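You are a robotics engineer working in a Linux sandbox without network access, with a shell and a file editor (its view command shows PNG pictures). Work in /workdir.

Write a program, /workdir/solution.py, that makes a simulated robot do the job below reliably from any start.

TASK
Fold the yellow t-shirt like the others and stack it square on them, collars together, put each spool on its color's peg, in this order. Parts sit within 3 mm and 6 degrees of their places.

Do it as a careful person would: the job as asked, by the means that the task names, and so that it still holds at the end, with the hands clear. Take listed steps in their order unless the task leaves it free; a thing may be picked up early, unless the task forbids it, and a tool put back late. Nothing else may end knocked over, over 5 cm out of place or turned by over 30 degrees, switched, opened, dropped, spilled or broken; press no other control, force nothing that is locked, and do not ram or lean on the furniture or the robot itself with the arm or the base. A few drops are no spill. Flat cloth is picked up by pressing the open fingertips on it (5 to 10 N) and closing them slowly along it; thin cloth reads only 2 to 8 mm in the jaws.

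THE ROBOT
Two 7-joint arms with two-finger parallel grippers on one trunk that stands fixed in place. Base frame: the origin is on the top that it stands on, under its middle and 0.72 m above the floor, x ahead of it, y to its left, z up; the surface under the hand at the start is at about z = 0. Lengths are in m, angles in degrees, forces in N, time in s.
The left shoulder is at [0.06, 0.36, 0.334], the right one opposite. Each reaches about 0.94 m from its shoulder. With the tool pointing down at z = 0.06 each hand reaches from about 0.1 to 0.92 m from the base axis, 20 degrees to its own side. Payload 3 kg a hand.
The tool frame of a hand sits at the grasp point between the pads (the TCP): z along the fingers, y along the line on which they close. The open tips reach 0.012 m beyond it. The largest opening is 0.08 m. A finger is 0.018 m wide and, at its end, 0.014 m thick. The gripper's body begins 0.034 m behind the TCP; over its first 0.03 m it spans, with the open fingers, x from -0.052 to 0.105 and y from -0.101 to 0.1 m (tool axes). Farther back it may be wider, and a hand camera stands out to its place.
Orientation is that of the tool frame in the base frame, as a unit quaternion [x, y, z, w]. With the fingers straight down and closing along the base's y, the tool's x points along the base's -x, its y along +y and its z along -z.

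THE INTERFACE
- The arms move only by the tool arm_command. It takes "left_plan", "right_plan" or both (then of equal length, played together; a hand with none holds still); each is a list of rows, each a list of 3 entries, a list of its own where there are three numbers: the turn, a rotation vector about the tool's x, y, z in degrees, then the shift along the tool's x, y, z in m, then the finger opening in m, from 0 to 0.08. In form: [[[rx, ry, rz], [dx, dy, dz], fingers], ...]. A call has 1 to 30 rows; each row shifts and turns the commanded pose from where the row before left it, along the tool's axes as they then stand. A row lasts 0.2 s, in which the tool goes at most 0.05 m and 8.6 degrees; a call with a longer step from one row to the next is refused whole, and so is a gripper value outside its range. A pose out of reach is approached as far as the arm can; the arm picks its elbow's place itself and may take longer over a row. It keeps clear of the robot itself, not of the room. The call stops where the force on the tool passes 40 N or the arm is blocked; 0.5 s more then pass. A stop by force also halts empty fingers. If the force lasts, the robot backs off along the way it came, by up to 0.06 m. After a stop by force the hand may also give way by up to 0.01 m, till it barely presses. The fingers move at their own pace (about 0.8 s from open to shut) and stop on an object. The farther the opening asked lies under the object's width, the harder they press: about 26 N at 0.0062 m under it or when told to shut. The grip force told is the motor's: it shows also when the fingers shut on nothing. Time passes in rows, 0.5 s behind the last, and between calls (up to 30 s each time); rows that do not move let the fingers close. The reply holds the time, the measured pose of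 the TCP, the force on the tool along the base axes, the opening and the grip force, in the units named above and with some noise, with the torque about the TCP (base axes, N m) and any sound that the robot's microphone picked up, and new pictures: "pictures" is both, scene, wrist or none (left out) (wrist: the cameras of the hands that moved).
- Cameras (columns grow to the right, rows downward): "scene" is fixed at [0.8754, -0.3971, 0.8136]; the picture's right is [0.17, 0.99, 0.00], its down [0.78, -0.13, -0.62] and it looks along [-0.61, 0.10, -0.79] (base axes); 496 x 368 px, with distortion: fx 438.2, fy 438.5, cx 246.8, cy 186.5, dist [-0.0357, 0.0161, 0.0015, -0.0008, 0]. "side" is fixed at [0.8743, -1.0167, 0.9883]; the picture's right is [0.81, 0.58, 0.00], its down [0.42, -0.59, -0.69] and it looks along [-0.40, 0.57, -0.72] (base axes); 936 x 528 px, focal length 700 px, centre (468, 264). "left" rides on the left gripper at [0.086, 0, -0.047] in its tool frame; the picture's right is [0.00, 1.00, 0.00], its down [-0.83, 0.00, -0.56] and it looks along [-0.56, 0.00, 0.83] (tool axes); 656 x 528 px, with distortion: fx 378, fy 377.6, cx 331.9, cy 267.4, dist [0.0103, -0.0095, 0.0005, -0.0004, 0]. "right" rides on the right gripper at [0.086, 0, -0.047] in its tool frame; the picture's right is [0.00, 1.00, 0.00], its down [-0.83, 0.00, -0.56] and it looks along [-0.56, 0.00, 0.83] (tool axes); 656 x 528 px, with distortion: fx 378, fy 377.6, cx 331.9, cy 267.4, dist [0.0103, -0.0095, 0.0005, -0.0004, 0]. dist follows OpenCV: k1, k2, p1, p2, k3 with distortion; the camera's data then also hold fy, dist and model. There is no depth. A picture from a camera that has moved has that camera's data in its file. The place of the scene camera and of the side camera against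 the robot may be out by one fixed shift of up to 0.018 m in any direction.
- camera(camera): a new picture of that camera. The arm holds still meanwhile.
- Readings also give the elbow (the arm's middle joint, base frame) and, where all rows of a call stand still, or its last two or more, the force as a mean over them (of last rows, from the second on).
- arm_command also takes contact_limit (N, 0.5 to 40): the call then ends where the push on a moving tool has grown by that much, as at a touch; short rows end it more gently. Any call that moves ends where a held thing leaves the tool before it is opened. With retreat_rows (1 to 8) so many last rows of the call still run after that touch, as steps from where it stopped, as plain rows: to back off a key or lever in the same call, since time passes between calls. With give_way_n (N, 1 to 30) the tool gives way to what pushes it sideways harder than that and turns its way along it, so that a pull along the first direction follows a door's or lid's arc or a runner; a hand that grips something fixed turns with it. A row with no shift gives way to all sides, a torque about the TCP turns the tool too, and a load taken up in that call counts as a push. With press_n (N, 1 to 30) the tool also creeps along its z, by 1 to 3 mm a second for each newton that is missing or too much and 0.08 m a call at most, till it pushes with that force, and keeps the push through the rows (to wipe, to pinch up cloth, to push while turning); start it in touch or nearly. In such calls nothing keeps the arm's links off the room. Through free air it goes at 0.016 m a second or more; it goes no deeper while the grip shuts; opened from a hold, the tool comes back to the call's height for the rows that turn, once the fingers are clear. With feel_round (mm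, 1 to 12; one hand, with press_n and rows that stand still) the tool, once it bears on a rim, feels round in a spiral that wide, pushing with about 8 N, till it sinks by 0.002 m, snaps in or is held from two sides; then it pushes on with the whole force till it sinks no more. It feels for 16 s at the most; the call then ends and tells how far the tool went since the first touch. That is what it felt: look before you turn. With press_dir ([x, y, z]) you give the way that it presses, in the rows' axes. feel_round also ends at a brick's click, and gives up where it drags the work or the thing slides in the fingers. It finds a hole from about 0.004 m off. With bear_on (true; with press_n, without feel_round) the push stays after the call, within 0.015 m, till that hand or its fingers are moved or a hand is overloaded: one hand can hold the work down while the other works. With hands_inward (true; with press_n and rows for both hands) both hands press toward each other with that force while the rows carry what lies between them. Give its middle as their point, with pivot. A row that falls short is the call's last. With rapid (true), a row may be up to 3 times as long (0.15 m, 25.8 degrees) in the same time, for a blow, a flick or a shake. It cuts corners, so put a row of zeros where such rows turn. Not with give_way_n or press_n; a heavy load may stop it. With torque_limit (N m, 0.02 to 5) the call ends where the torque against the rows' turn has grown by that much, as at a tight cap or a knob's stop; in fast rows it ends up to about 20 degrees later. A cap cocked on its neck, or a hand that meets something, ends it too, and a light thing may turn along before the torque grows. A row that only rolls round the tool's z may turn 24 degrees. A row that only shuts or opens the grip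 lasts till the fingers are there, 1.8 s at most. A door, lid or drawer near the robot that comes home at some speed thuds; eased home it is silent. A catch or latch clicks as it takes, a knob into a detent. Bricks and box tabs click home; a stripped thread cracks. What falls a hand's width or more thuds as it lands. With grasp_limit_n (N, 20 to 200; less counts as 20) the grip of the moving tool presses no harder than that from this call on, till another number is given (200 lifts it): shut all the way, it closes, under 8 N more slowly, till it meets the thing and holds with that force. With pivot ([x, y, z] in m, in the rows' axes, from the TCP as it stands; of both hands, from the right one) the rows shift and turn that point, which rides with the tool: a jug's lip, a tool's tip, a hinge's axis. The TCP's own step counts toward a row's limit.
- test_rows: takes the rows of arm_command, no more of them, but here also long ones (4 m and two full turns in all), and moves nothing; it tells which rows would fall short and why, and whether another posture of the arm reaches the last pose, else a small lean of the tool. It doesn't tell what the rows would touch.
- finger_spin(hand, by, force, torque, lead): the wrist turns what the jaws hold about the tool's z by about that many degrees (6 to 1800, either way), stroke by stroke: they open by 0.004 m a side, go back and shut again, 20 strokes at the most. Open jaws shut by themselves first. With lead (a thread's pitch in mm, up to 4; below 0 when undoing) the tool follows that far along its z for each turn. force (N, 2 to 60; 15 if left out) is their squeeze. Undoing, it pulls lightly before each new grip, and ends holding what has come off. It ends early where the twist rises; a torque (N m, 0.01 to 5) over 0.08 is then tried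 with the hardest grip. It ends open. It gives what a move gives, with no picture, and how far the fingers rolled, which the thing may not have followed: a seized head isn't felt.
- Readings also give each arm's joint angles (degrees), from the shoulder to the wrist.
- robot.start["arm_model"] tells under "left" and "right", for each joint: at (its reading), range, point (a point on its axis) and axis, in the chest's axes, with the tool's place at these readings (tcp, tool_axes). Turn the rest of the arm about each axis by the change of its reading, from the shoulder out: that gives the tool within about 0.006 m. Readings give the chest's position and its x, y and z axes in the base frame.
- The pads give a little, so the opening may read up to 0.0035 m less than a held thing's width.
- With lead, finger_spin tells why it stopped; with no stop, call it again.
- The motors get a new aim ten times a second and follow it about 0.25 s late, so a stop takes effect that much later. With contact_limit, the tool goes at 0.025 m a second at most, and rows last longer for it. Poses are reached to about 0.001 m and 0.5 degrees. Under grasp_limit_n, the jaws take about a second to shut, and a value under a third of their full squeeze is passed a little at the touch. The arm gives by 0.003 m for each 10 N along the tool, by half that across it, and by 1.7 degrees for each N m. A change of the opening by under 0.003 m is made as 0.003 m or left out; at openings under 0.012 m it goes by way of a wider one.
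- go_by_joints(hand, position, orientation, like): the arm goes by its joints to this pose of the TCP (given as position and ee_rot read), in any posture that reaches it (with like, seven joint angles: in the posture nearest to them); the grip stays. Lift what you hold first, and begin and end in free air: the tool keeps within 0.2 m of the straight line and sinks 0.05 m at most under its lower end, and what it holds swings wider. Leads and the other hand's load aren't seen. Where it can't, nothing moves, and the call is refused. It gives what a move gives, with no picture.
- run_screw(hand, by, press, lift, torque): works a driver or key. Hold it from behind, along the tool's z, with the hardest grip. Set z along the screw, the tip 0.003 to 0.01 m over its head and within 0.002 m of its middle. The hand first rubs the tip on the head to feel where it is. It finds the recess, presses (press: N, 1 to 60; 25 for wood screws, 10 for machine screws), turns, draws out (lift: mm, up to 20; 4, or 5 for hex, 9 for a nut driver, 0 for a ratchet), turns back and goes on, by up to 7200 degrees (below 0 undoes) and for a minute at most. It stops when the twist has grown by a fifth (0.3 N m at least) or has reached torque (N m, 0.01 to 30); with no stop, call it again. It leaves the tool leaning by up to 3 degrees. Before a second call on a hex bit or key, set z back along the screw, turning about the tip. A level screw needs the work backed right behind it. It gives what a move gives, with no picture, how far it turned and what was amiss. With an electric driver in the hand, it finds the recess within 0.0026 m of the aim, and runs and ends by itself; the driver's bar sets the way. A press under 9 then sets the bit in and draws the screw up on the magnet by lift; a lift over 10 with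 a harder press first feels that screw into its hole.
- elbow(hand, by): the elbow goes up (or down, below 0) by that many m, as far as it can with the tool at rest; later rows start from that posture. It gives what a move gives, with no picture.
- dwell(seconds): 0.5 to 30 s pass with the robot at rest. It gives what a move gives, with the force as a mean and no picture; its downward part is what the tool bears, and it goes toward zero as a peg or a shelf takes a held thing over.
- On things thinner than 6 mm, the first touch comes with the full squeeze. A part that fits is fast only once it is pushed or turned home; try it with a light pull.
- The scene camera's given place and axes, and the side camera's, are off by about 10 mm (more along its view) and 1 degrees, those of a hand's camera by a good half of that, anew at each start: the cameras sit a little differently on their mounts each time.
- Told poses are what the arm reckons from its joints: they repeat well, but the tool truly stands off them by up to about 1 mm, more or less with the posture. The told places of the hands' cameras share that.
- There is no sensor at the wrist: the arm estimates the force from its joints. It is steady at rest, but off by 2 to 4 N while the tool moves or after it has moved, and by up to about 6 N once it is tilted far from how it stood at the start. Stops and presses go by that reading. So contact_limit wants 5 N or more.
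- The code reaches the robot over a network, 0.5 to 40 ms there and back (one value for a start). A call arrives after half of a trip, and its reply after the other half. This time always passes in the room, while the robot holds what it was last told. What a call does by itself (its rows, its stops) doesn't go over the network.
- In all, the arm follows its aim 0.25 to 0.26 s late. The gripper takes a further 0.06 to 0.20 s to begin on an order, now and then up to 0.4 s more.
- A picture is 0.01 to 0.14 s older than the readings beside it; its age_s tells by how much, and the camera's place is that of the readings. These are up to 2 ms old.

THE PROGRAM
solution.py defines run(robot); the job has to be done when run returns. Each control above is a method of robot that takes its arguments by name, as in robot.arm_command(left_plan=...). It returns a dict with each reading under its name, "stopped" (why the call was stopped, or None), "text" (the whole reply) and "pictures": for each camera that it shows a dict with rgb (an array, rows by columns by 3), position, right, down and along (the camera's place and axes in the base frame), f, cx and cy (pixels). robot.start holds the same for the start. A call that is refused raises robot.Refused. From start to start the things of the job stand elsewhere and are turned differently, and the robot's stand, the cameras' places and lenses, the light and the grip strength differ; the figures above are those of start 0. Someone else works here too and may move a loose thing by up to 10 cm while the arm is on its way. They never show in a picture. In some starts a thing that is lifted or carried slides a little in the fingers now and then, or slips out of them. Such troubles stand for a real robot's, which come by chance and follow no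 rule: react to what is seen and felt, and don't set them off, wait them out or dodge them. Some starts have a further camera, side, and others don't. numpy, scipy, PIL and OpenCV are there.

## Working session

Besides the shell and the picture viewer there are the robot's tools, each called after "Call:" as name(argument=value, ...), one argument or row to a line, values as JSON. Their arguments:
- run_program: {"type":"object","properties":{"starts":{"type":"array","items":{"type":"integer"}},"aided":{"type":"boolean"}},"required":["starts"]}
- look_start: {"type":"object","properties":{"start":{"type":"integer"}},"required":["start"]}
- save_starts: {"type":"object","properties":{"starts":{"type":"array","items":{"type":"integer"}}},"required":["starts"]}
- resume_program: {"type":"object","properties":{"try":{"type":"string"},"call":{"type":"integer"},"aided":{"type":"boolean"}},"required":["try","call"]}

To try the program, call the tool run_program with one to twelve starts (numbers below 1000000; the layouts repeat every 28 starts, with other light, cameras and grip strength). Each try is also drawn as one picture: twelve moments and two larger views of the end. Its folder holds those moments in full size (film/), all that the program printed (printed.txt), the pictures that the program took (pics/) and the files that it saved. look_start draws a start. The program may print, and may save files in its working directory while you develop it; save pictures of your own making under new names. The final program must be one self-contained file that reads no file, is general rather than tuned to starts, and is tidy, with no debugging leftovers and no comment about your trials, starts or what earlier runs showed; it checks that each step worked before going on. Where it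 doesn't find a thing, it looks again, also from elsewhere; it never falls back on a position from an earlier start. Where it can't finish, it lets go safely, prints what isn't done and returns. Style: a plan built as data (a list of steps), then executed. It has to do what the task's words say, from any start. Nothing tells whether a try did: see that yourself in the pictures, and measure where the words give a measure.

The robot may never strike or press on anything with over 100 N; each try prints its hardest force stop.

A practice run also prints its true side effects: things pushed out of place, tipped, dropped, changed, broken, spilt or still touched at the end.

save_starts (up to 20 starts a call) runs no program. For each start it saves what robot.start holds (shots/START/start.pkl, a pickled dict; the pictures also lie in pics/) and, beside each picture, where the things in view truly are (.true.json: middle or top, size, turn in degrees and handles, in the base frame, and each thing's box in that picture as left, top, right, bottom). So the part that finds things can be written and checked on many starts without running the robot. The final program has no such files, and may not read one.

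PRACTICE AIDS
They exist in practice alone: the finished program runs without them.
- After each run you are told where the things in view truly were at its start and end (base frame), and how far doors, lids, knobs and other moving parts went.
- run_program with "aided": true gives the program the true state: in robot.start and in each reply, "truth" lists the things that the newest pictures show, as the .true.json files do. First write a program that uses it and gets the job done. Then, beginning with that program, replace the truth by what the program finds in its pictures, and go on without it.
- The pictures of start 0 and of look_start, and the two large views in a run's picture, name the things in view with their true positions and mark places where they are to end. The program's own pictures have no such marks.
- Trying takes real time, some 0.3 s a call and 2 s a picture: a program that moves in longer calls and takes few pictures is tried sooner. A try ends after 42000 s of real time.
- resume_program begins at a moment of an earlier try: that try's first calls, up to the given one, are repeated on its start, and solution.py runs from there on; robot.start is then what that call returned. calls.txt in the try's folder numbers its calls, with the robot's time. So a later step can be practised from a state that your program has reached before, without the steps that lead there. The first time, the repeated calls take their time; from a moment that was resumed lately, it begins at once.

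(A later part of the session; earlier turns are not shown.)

View /workdir/pics/a.png

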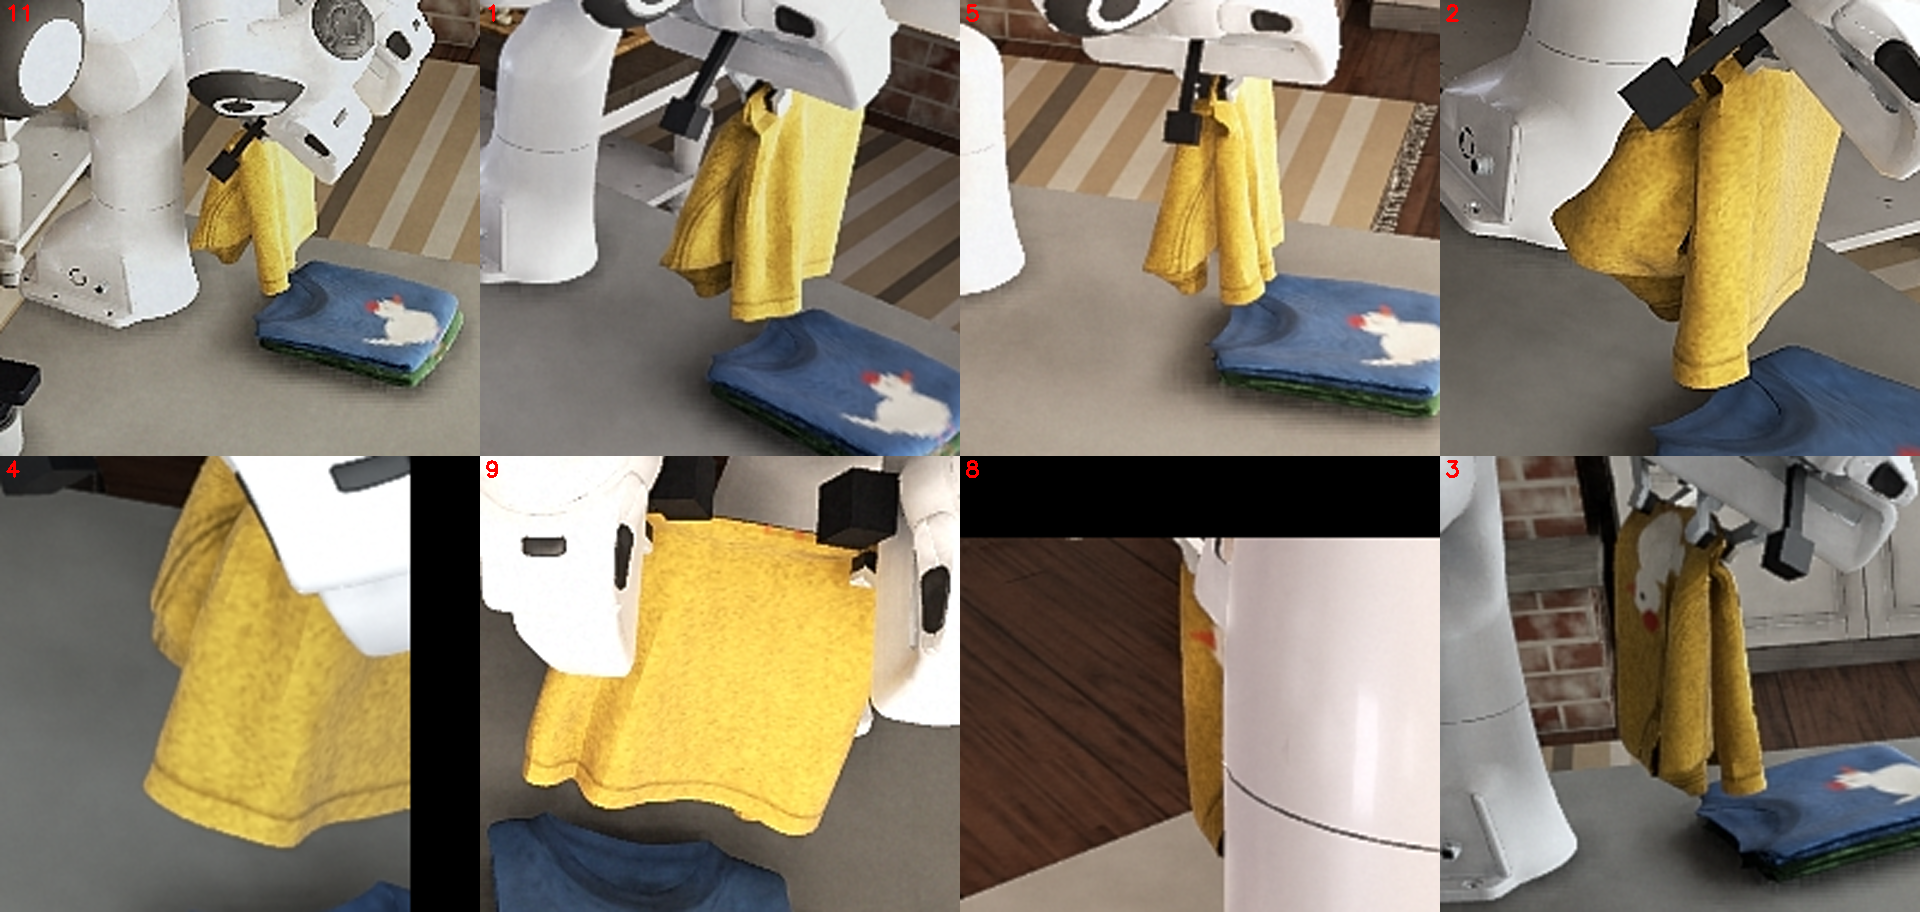

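```bash
cd /workdir; ls -la . dev; cat mk.sh dev/mk.sh 2>/dev/null
```

```text
.:
total 88
drwxr-xr-x  8 agent agent  4096 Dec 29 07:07 .
drwxr-xr-x 22 root  root   4096 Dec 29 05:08 ..
drwxr-xr-x  2 agent agent  4096 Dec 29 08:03 __pycache__
drwxr-xr-x  2 agent agent  4096 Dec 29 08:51 dev
-rwxr-xr-x  1 agent agent   157 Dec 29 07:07 mk.sh
-rw-r--r--  1 agent agent   836 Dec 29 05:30 mont.py
drwxr-xr-x  2 agent agent  4096 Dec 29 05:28 pics
drwxr-xr-x 43 agent agent  4096 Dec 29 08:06 runs
drwxr-xr-x 34 agent agent  4096 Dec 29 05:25 shots
-rw-r--r--  1 agent agent 34920 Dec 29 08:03 solution.py
drwxr-xr-x  3 agent agent  4096 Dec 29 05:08 start0
-rw-r--r--  1 agent agent   687 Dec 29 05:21 truth.py

dev:
total 128
drwxr-xr-x 2 agent agent  4096 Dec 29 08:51 .
drwxr-xr-x 8 agent agent  4096 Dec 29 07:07 ..
-rw-r--r-- 1 agent agent  1488 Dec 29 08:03 common.py
-rw-r--r-- 1 agent agent  1069 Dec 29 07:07 dbg.py
-rw-r--r-- 1 agent agent  1933 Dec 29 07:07 dry.py
-rw-r--r-- 1 agent agent   682 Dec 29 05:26 e1.py
-rw-r--r-- 1 agent agent   980 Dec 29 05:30 e2.py
-rw-r--r-- 1 agent agent  2803 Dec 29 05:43 e3.py
-rw-r--r-- 1 agent agent  5138 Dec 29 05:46 e4.py
-rw-r--r-- 1 agent agent  2282 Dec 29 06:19 e5.py
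-rw-r--r-- 1 agent agent  1260 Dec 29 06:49 e6.py
-rw-r--r-- 1 agent agent  1465 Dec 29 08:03 e7.py
-rw-r--r-- 1 agent agent  1122 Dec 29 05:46 ids.py
-rw-r--r-- 1 agent agent  1917 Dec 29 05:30 kin.py
-rw-r--r-- 1 agent agent  3655 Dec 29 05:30 lib0.py
-rw-r--r-- 1 agent agent  1813 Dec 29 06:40 mounts.pkl
-rw-r--r-- 1 agent agent  2366 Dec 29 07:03 p1_base.py
-rw-r--r-- 1 agent agent  6840 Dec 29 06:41 p2_camera.py
-rw-r--r-- 1 agent agent  4741 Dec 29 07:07 p3_rig.py
-rw-r--r-- 1 agent agent  5060 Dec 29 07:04 p4_cloth.py
-rw-r--r-- 1 agent agent 12257 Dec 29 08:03 p5_fold.py
-rw-r--r-- 1 agent agent   731 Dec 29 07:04 t_a.py
-rw-r--r-- 1 agent agent   298 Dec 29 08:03 t_b.py
-rw-r--r-- 1 agent agent   960 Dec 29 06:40 t_cal.py
-rw-r--r-- 1 agent agent   796 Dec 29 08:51 t_pk.py
-rw-r--r-- 1 agent agent  1902 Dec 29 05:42 vis0.py
#!/bin/bash
# mk.sh extra... : parts + dev extras -> solution.py
cd /workdir/dev; cat p[1-7]_*.py "$@" > ../solution.py; python -m py_compile ../solution.py
```

```bash
cd /workdir/dev; cat p1_base.py p2_camera.py p3_rig.py
```

```text
"""Fold the yellow t-shirt onto the pile, then put each spool on the peg of its colour.

Lengths are in metres and angles in degrees, in the robot's base frame.
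"""
import itertools
import math
from dataclasses import dataclass, replace

import cv2
import numpy as np
from scipy.optimize import least_squares, linear_sum_assignment
from scipy.spatial import KDTree
from scipy.spatial.transform import Rotation

HANDS = ("left", "right")
UP = np.array([0.0, 0.0, 1.0])
FULL_OPENING = 0.08
TIP = 0.012                                     # the fingertips' reach beyond the TCP
LENS_PLACE = np.array([0.086, 0.0, -0.047])     # the hand camera, in the tool frame
LENS_AXIS = np.array([-0.56, 0.0, 0.83])
CLOTH_HEIGHT = 0.004                            # the upper face of cloth that lies on the table


class StepFailed(Exception):
    """A step could not be completed."""


class NotSeen(StepFailed):
    """A picture does not show what was looked for."""


def down(yaw=0.0, pitch=0.0, roll=0.0):
    """Fingers down, leaning by pitch toward -x and by roll toward +y, then turned by yaw."""
    lean = Rotation.from_euler("yxz", [pitch, roll, yaw], degrees=True)
    return lean * Rotation.from_quat([0, 1, 0, 0])


def heading(angle):
    """The level unit vector at this angle from the x axis."""
    return np.array([math.cos(math.radians(angle)), math.sin(math.radians(angle)), 0.0])


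def at_height(point, z):
    return np.array([point[0], point[1], z])


def distance(a, b):
    """The level distance between two points."""
    return math.hypot(a[0] - b[0], a[1] - b[1])


@dataclass
class Frame:
    """A level frame: s runs along its heading and t to the left of that."""
    origin: np.ndarray
    angle: float

    def point(self, s, t, z=0.0):
        return at_height(self.origin, z) + s * heading(self.angle) + t * heading(self.angle + 90)

    def local(self, points):
        axes = np.array([heading(self.angle)[:2], heading(self.angle + 90)[:2]])
        return (np.asarray(points)[..., :2] - self.origin[:2]) @ axes.T


@dataclass
class Pose:
    """A hand's TCP, orientation and opening; None stands for 'as it is'."""
    position: np.ndarray = None
    rotation: Rotation = None
    opening: float = None

    def completed(self, other):
        return replace(other, **{name: value for name, value in vars(self).items() if value is not None})


# ---------------------------------------------------------------- pictures

class View:
    """One picture of a hand camera, with its geometry corrected for the camera's true mount."""

    def __init__(self, picture, hand, mount):
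        self.picture, self.hand, self.rgb = picture, hand, picture["rgb"]
        told = Rotation.from_matrix(np.column_stack([picture[k] for k in ("right", "down", "along")]))
        self.position = np.asarray(picture["position"]) + told.apply(mount[:3])
        self.axes = (told * Rotation.from_rotvec(mount[3:])).as_matrix()
        self.matrix = np.array([[picture["f"], 0, picture["cx"]],
                                [0, picture.get("fy", picture["f"]), picture["cy"]], [0, 0, 1.0]])
        self.dist = np.asarray(picture.get("dist", np.zeros(5)), float)

    def remounted(self, mount):
        return View(self.picture, self.hand, mount)

    def project(self, points):
        """The pixels of points; those behind the camera or far out of its view land outside the picture."""
        local = (np.asarray(points, float) - self.position) @ self.axes
        depth = np.maximum(local[..., 2], 1e-4)
        x, y = np.clip(local[..., 0] / depth, -1.3, 1.3), np.clip(local[..., 1] / depth, -1.3, 1.3)
        k1, k2, p1, p2, k3 = self.dist
        r2 = x * x + y * y
        radial = 1 + r2 * (k1 + r2 * (k2 + r2 * k3))
        u = x * radial + 2 * p1 * x * y + p2 * (r2 + 2 * x * x)
        v = y * radial + p1 * (r2 + 2 * y * y) + 2 * p2 * x * y
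        return np.stack([u, v], -1) * np.diag(self.matrix)[:2] + self.matrix[:2, 2]

    def rays(self, pixels):
        flat = cv2.undistortPoints(np.asarray(pixels, float).reshape(-1, 1, 2), self.matrix, self.dist)[:, 0]
        return np.column_stack([flat, np.ones(len(flat))]) @ self.axes.T

    def ground(self, pixels, z):
        """Where the pixels' rays meet the level plane at height z."""
        rays = self.rays(pixels)
        return self.position + rays * ((z - self.position[2]) / rays[:, 2:])

    def clear(self):
        """The pixels that the fingers do not hide."""
        mask = np.full(self.rgb.shape[:2], 255, np.uint8)
        for side in (-1, 1):
            inner = self.hand.opening / 2 - 0.002
            corners = [(x, side * (inner + y), z) for x in (-0.011, 0.011)
                       for y, z in ((0, 0.013), (0.018, 0.013), (0, -0.012), (0.008, -0.035), (0.04, -0.035))]
            pixels = self.project(self.hand.position + self.hand.rotation.apply(corners))
            cv2.fillConvexPoly(mask, cv2.convexHull(pixels.astype(np.int32)), 0)
        return cv2.erode(mask, np.ones((13, 13), np.uint8))


class Plan:
    """A view redrawn from above on the level plane at height z: rows run along x and columns along y."""

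    def __init__(self, view, centre, size, z, cell=0.001):
        self.cell, self.z = cell, z
        self.corner = np.asarray(centre[:2], float) - np.asarray(size) / 2
        rows, columns = np.mgrid[:round(size[0] / cell), :round(size[1] / cell)]
        maps = view.project(self.points(np.stack([columns, rows], -1))).astype(np.float32)
        self.rgb = cv2.remap(view.rgb, maps, None, cv2.INTER_LINEAR)
        self.seen = cv2.remap(view.clear(), maps, None, cv2.INTER_LINEAR) == 255
        self.hsv = cv2.cvtColor(cv2.GaussianBlur(self.rgb, (0, 0), 0.8), cv2.COLOR_RGB2HSV)

    def points(self, cells):
        """The places of cells, each given as column and row."""
        xy = self.corner + np.asarray(cells, float)[..., ::-1] * self.cell
        return np.concatenate([xy, np.full(xy.shape[:-1] + (1,), self.z)], -1)

    def cells(self, points):
        return ((np.asarray(points)[..., :2] - self.corner) / self.cell)[..., ::-1]


def disc(radius):
    return cv2.getStructuringElement(cv2.MORPH_ELLIPSE, (2 * radius + 1, 2 * radius + 1))


def contours_of(mask):
    found = cv2.findContours(mask.astype(np.uint8), cv2.RETR_EXTERNAL, cv2.CHAIN_APPROX_NONE)[0]
    return sorted(found, key=cv2.contourArea, reverse=True)


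def filled(contour, shape):
    return cv2.drawContours(np.zeros(shape[:2], np.uint8), [contour], -1, 1, -1) > 0


def is_yellow(hsv):
    return (hsv[..., 0] >= 14) & (hsv[..., 0] <= 33) & (hsv[..., 1] > 125) & (hsv[..., 2] > 55)


def weave(plan):
    """The fine texture of a plan, free of shading."""
    grey = cv2.cvtColor(plan.rgb, cv2.COLOR_RGB2GRAY).astype(np.float32)
    return cv2.GaussianBlur(grey, (0, 0), 1.0) / (cv2.GaussianBlur(grey, (0, 0), 6) + 1) - 1


def match_weave(first, second, centre, z, search):
    """Pairs of pixels, one in each view, that show the same spot of the yellow cloth."""
    plans = [Plan(view, centre, (0.5, 0.5), z) for view in (first, second)]
    half = 16
    usable = cv2.erode((plans[0].seen & plans[1].seen & is_yellow(plans[0].hsv)).astype(np.uint8),
                       np.ones((2 * half + 1,) * 2, np.uint8))
    a, b = map(weave, plans)
    margin, pairs = half + search, []
    for row, column in itertools.product(range(margin, 500 - margin, 20), repeat=2):
        if not usable[row, column]:
            continue
        score = cv2.matchTemplate(b[row - margin:row + margin + 1, column - margin:column + margin + 1],
                                  a[row - half:row + half + 1, column - half:column + half + 1],
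                                  cv2.TM_CCOEFF_NORMED)
        _, best, _, (j, i) = cv2.minMaxLoc(score)
        if best > 0.5 and 0 < i < 2 * search and 0 < j < 2 * search:
            peak = [(p - n) / (2 * (p + n - 2 * best) - 1e-9)
                    for p, n in ((score[i, j - 1], score[i, j + 1]), (score[i - 1, j], score[i + 1, j]))]
            pairs.append([(column, row), (column + j - search + peak[0], row + i - search + peak[1])])
    spots = plans[0].points(np.reshape(pairs, (-1, 2, 2)))
    return first.project(spots[:, 0]), second.project(spots[:, 1])


def fit_mount(views, centre, z):
    """The camera's shift and turn on its mount that make its views of flat cloth agree, and their misfit."""
    mount, misfit = np.zeros(6), math.inf
    for search in (32, 5):
        now = [view.remounted(mount) for view in views]
        matches = [(i, j, *match_weave(now[i], now[j], centre, z, search))
                   for i, j in itertools.combinations(range(len(views)), 2)]
        matches = [match for match in matches if len(match[2]) >= 8]
        if len(matches) < len(views):
            return mount, math.inf

        def gaps(guess):
            trial = [view.remounted(guess) for view in views]
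            apart = [(trial[i].ground(p, z) - trial[j].ground(q, z))[:, :2].ravel() for i, j, p, q in matches]
            return np.concatenate(apart + [guess * 0.02])

        fit = least_squares(gaps, mount, loss="soft_l1", f_scale=0.0005, x_scale=0.01)
        mount, misfit = fit.x, np.median(np.abs(fit.fun))
    return mount, misfit


# ---------------------------------------------------------------- motion

def tip_at(point, rotation, opening=None):
    """The pose that puts the fingertips on a point."""
    return Pose(point - rotation.apply([0, 0, TIP]), rotation, opening)


def aimed_at(point, away, rotation):
    """The pose from which the hand camera looks straight at a point from that far away."""
    return Pose(point - rotation.apply(LENS_PLACE + away * LENS_AXIS), rotation, FULL_OPENING)


def overlooking(point, height, yaw=0.0):
    """The pose that holds the hand camera that high over a point, with the fingers out of the way."""
    rotation = down(yaw, 25)
    return Pose(at_height(point, height) - rotation.apply(LENS_PLACE), rotation, FULL_OPENING)


class Rig:
    """The two arms with their cameras. A path is a list of poses; the hands' paths are played in step."""

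    ROWS_PER_CALL = 30

    def __init__(self, robot):
        self.robot, self.reply = robot, robot.start
        self.asked = dict.fromkeys(HANDS, FULL_OPENING)
        self.mounts = {hand: np.zeros(6) for hand in HANDS}

    def pose(self, hand):
        return Pose(np.array(self.reply[hand + "_position"]), Rotation.from_quat(self.reply[hand + "_ee_rot"]),
                    self.reply[hand + "_finger_gap"])

    def shifted(self, hand, shift, opening=None):
        return Pose(self.pose(hand).position + shift, opening=opening)

    def rows(self, paths, step, turn):
        """The rows of each hand, with at most that step and turn in a row."""
        now = {hand: replace(self.pose(hand), opening=self.asked[hand]) for hand in paths}
        plans = {hand: [] for hand in paths}
        for poses in itertools.zip_longest(*paths.values(), fillvalue=Pose()):
            goals = {hand: pose.completed(now[hand]) for hand, pose in zip(paths, poses)}
            shifts = {hand: goals[hand].position - now[hand].position for hand in paths}
            turns = {hand: (now[hand].rotation.inv() * goals[hand].rotation).as_rotvec(degrees=True) for hand in paths}
            count = max(1, *(math.ceil(max(np.linalg.norm(shifts[hand]) / step, np.linalg.norm(turns[hand]) / turn))
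                             for hand in paths))
            for hand, index in itertools.product(paths, range(count)):
                facing = now[hand].rotation * Rotation.from_rotvec(turns[hand] * index / count, degrees=True)
                opening = np.interp(index + 1, [0, count], [now[hand].opening, goals[hand].opening])
                plans[hand].append([(turns[hand] / count).tolist(), facing.inv().apply(shifts[hand] / count).tolist(),
                                    float(np.clip(opening, 0, FULL_OPENING))])
            now = goals
        return plans

    def attempt(self, paths, step=0.045, **options):
        """Follow the paths; returns why the arms ended early, or None."""
        plans = self.rows(paths, step, turn=8.0)
        for first in range(0, max(map(len, plans.values())), self.ROWS_PER_CALL):
            part = {hand: rows[first:first + self.ROWS_PER_CALL] for hand, rows in plans.items()}
            self.reply = self.robot.arm_command(**{hand + "_plan": rows for hand, rows in part.items()}, **options)
            self.asked.update({hand: rows[-1][2] for hand, rows in part.items()})
            if self.reply["stopped"]:
                return self.reply["stopped"]
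            if "out of reach" in self.reply["text"]:
                return "a pose is out of reach"
        return None

    def move(self, paths, step=0.045, **options):
        trouble = self.attempt(paths, step, **options)
        if trouble:
            raise StepFailed(trouble)

    def can_follow(self, paths):
        plans = self.rows(paths, step=0.3, turn=45.0)
        reply = self.robot.test_rows(**{hand + "_plan": rows for hand, rows in plans.items()})
        return "fall short" not in reply["text"]

    def look(self, hand):
        self.reply = self.robot.dwell(seconds=0.5)
        return View(self.robot.camera(camera=hand)["pictures"][hand], self.pose(hand), self.mounts[hand])

    def search(self, hand, poses, find):
        """Look from one pose after another till find makes something of the view."""
        for pose in poses:
            self.attempt({hand: [pose]})
            try:
                return find(self.look(hand))
            except NotSeen as error:
                missing = error
        raise missing


def lookouts(point, height):
    """Poses to look at a point from: straight over it first, then from higher up and from round about."""
    shifts = [(0, 0, 0), (0.03, 0, 0.08), (0.04, 0.1, 0.08), (0.04, -0.1, 0.08), (0.12, 0, 0.05)]
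    return [overlooking(point + shift, height + shift[2]) for shift in np.array(shifts)]
```

```bash
cd /workdir/dev; cat p4_cloth.py
```

```text
# ---------------------------------------------------------------- finding the shirts

class Outline:
    """The outline of the largest patch of a mask on a plan."""

    def __init__(self, plan, mask):
        patches = contours_of(cv2.morphologyEx((mask & plan.seen).astype(np.uint8), cv2.MORPH_OPEN, disc(2)))
        if not patches or cv2.contourArea(patches[0]) * plan.cell ** 2 < 0.004:
            raise NotSeen("no garment is in view")
        self.plan, self.mask = plan, filled(patches[0], mask.shape)
        self.area = self.mask.sum() * plan.cell ** 2
        self.edge = plan.points(patches[0][:, 0])
        self.centre = plan.points(np.argwhere(self.mask).mean(axis=0)[::-1])
        in_sight = cv2.erode(plan.seen.astype(np.uint8), disc(3), borderValue=0)
        self.cut = (in_sight[patches[0][:, 0, 1], patches[0][:, 0, 0]] == 0).sum() > 25

    def whole(self):
        if self.cut:
            raise NotSeen("a garment is partly out of view")
        return self

    def mirror_frame(self, angles):
        """The frame on the outline's centre whose heading is its best axis of symmetry."""
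        tree = KDTree(self.edge[:, :2])

        def lopsidedness(angle):
            frame = Frame(self.centre, angle)
            s, t = frame.local(self.edge[::3]).T
            return np.minimum(tree.query(frame.point(s[:, None], -t[:, None])[:, :2])[0], 0.01).mean()

        return Frame(self.centre, min(angles, key=lopsidedness))

    def bounds(self, frame):
        """The least and the greatest s and t."""
        local = frame.local(self.edge)
        return local.min(axis=0), local.max(axis=0)

    def across(self, frame, s):
        """The t of the right and of the left edge at s."""
        local = frame.local(self.edge)
        t = local[np.abs(local[:, 0] - s) < 0.002, 1]
        if len(t) < 2:
            raise NotSeen("a garment is shorter than expected")
        return t.min(), t.max()


def yellow_outline(view, centre, z=CLOTH_HEIGHT, size=(0.7, 0.8)):
    plan = Plan(view, centre, size, z)
    return Outline(plan, is_yellow(plan.hsv))


@dataclass
class Shirt:
    """The shirt as it lay spread out; s runs from the collar to the hem."""
    frame: Frame
    length: float
    half_width: float
    sleeve_s: float
    sleeve_reach: float


def find_shirt(view, centre):
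    outline = yellow_outline(view, centre).whole()
    frame = outline.mirror_frame(np.arange(-45, 45, 0.25))
    (collar, right), (hem, left) = outline.bounds(frame)
    frame = Frame(frame.point(collar, (left + right) / 2), frame.angle)
    local = frame.local(outline.edge)
    shirt = Shirt(frame, hem - collar, np.ptp(outline.across(frame, 0.85 * (hem - collar))) / 2,
                  local[local[:, 1].argmax(), 0], (left - right) / 2)
    if shirt.sleeve_s > shirt.length / 2 or shirt.sleeve_reach < 1.2 * shirt.half_width:
        raise NotSeen("no shirt lies spread out with its collar toward the robot")
    return shirt


@dataclass
class Pile:
    """The top shirt of the pile; s runs from its middle away from the collar."""
    frame: Frame
    length: float
    width: float
    height: float


def pile_outline(view, centre, z):
    """The outline of the patch of one colour, other than yellow, that is shaped like a folded shirt."""
    plan = Plan(view, centre, (0.6, 0.6), z)
    coloured = plan.seen & (plan.hsv[..., 1] > 75) & (plan.hsv[..., 2] > 20) & ~is_yellow(plan.hsv)
    hue = plan.hsv[..., 0].astype(int)
    for band in np.argsort(-np.bincount(hue[coloured] // 10, minlength=18))[:4]:
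        mask = coloured & (np.abs((hue - 10 * band + 85) % 180 - 90) < 16)
        patches = contours_of(cv2.morphologyEx(mask.astype(np.uint8), cv2.MORPH_OPEN, disc(2)))
        if patches:
            hull = cv2.convexHull(patches[0])
            narrow, long = sorted(np.array(cv2.minAreaRect(hull)[1]) * plan.cell)
            if 0.12 < narrow and long < 0.34 and cv2.contourArea(hull) * plan.cell ** 2 > 0.85 * narrow * long:
                outline = Outline(plan, filled(hull, mask.shape))
                if not outline.cut:
                    return outline
    raise NotSeen("no pile is in view")


def level_of(first, second, centre):
    """The height at which two views of the cloth round a point agree best."""
    def agreement(z):
        a, b = (weave(Plan(view, centre, (0.14, 0.14), z)) for view in (first, second))
        return np.corrcoef(a.ravel(), b.ravel())[0, 1]

    return max(np.arange(0.01, 0.12, 0.002), key=agreement)


def find_pile(view, centre, height):
    outline = pile_outline(view, centre, height)
    frame = outline.mirror_frame(np.arange(-90, 90, 0.5))
    low, high = outline.bounds(frame)
    frame = Frame(frame.point(*(low + high) / 2), frame.angle)
    s, t = frame.local(outline.plan.points(np.argwhere(outline.mask)[:, ::-1])).T
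    brightness = outline.plan.hsv[..., 2][outline.mask]
    if brightness[s < -0.05].mean() > brightness[s > 0.05].mean():     # the collar makes its end the darker one
        frame.angle += 180
    return Pile(frame, *(high - low), height)
```

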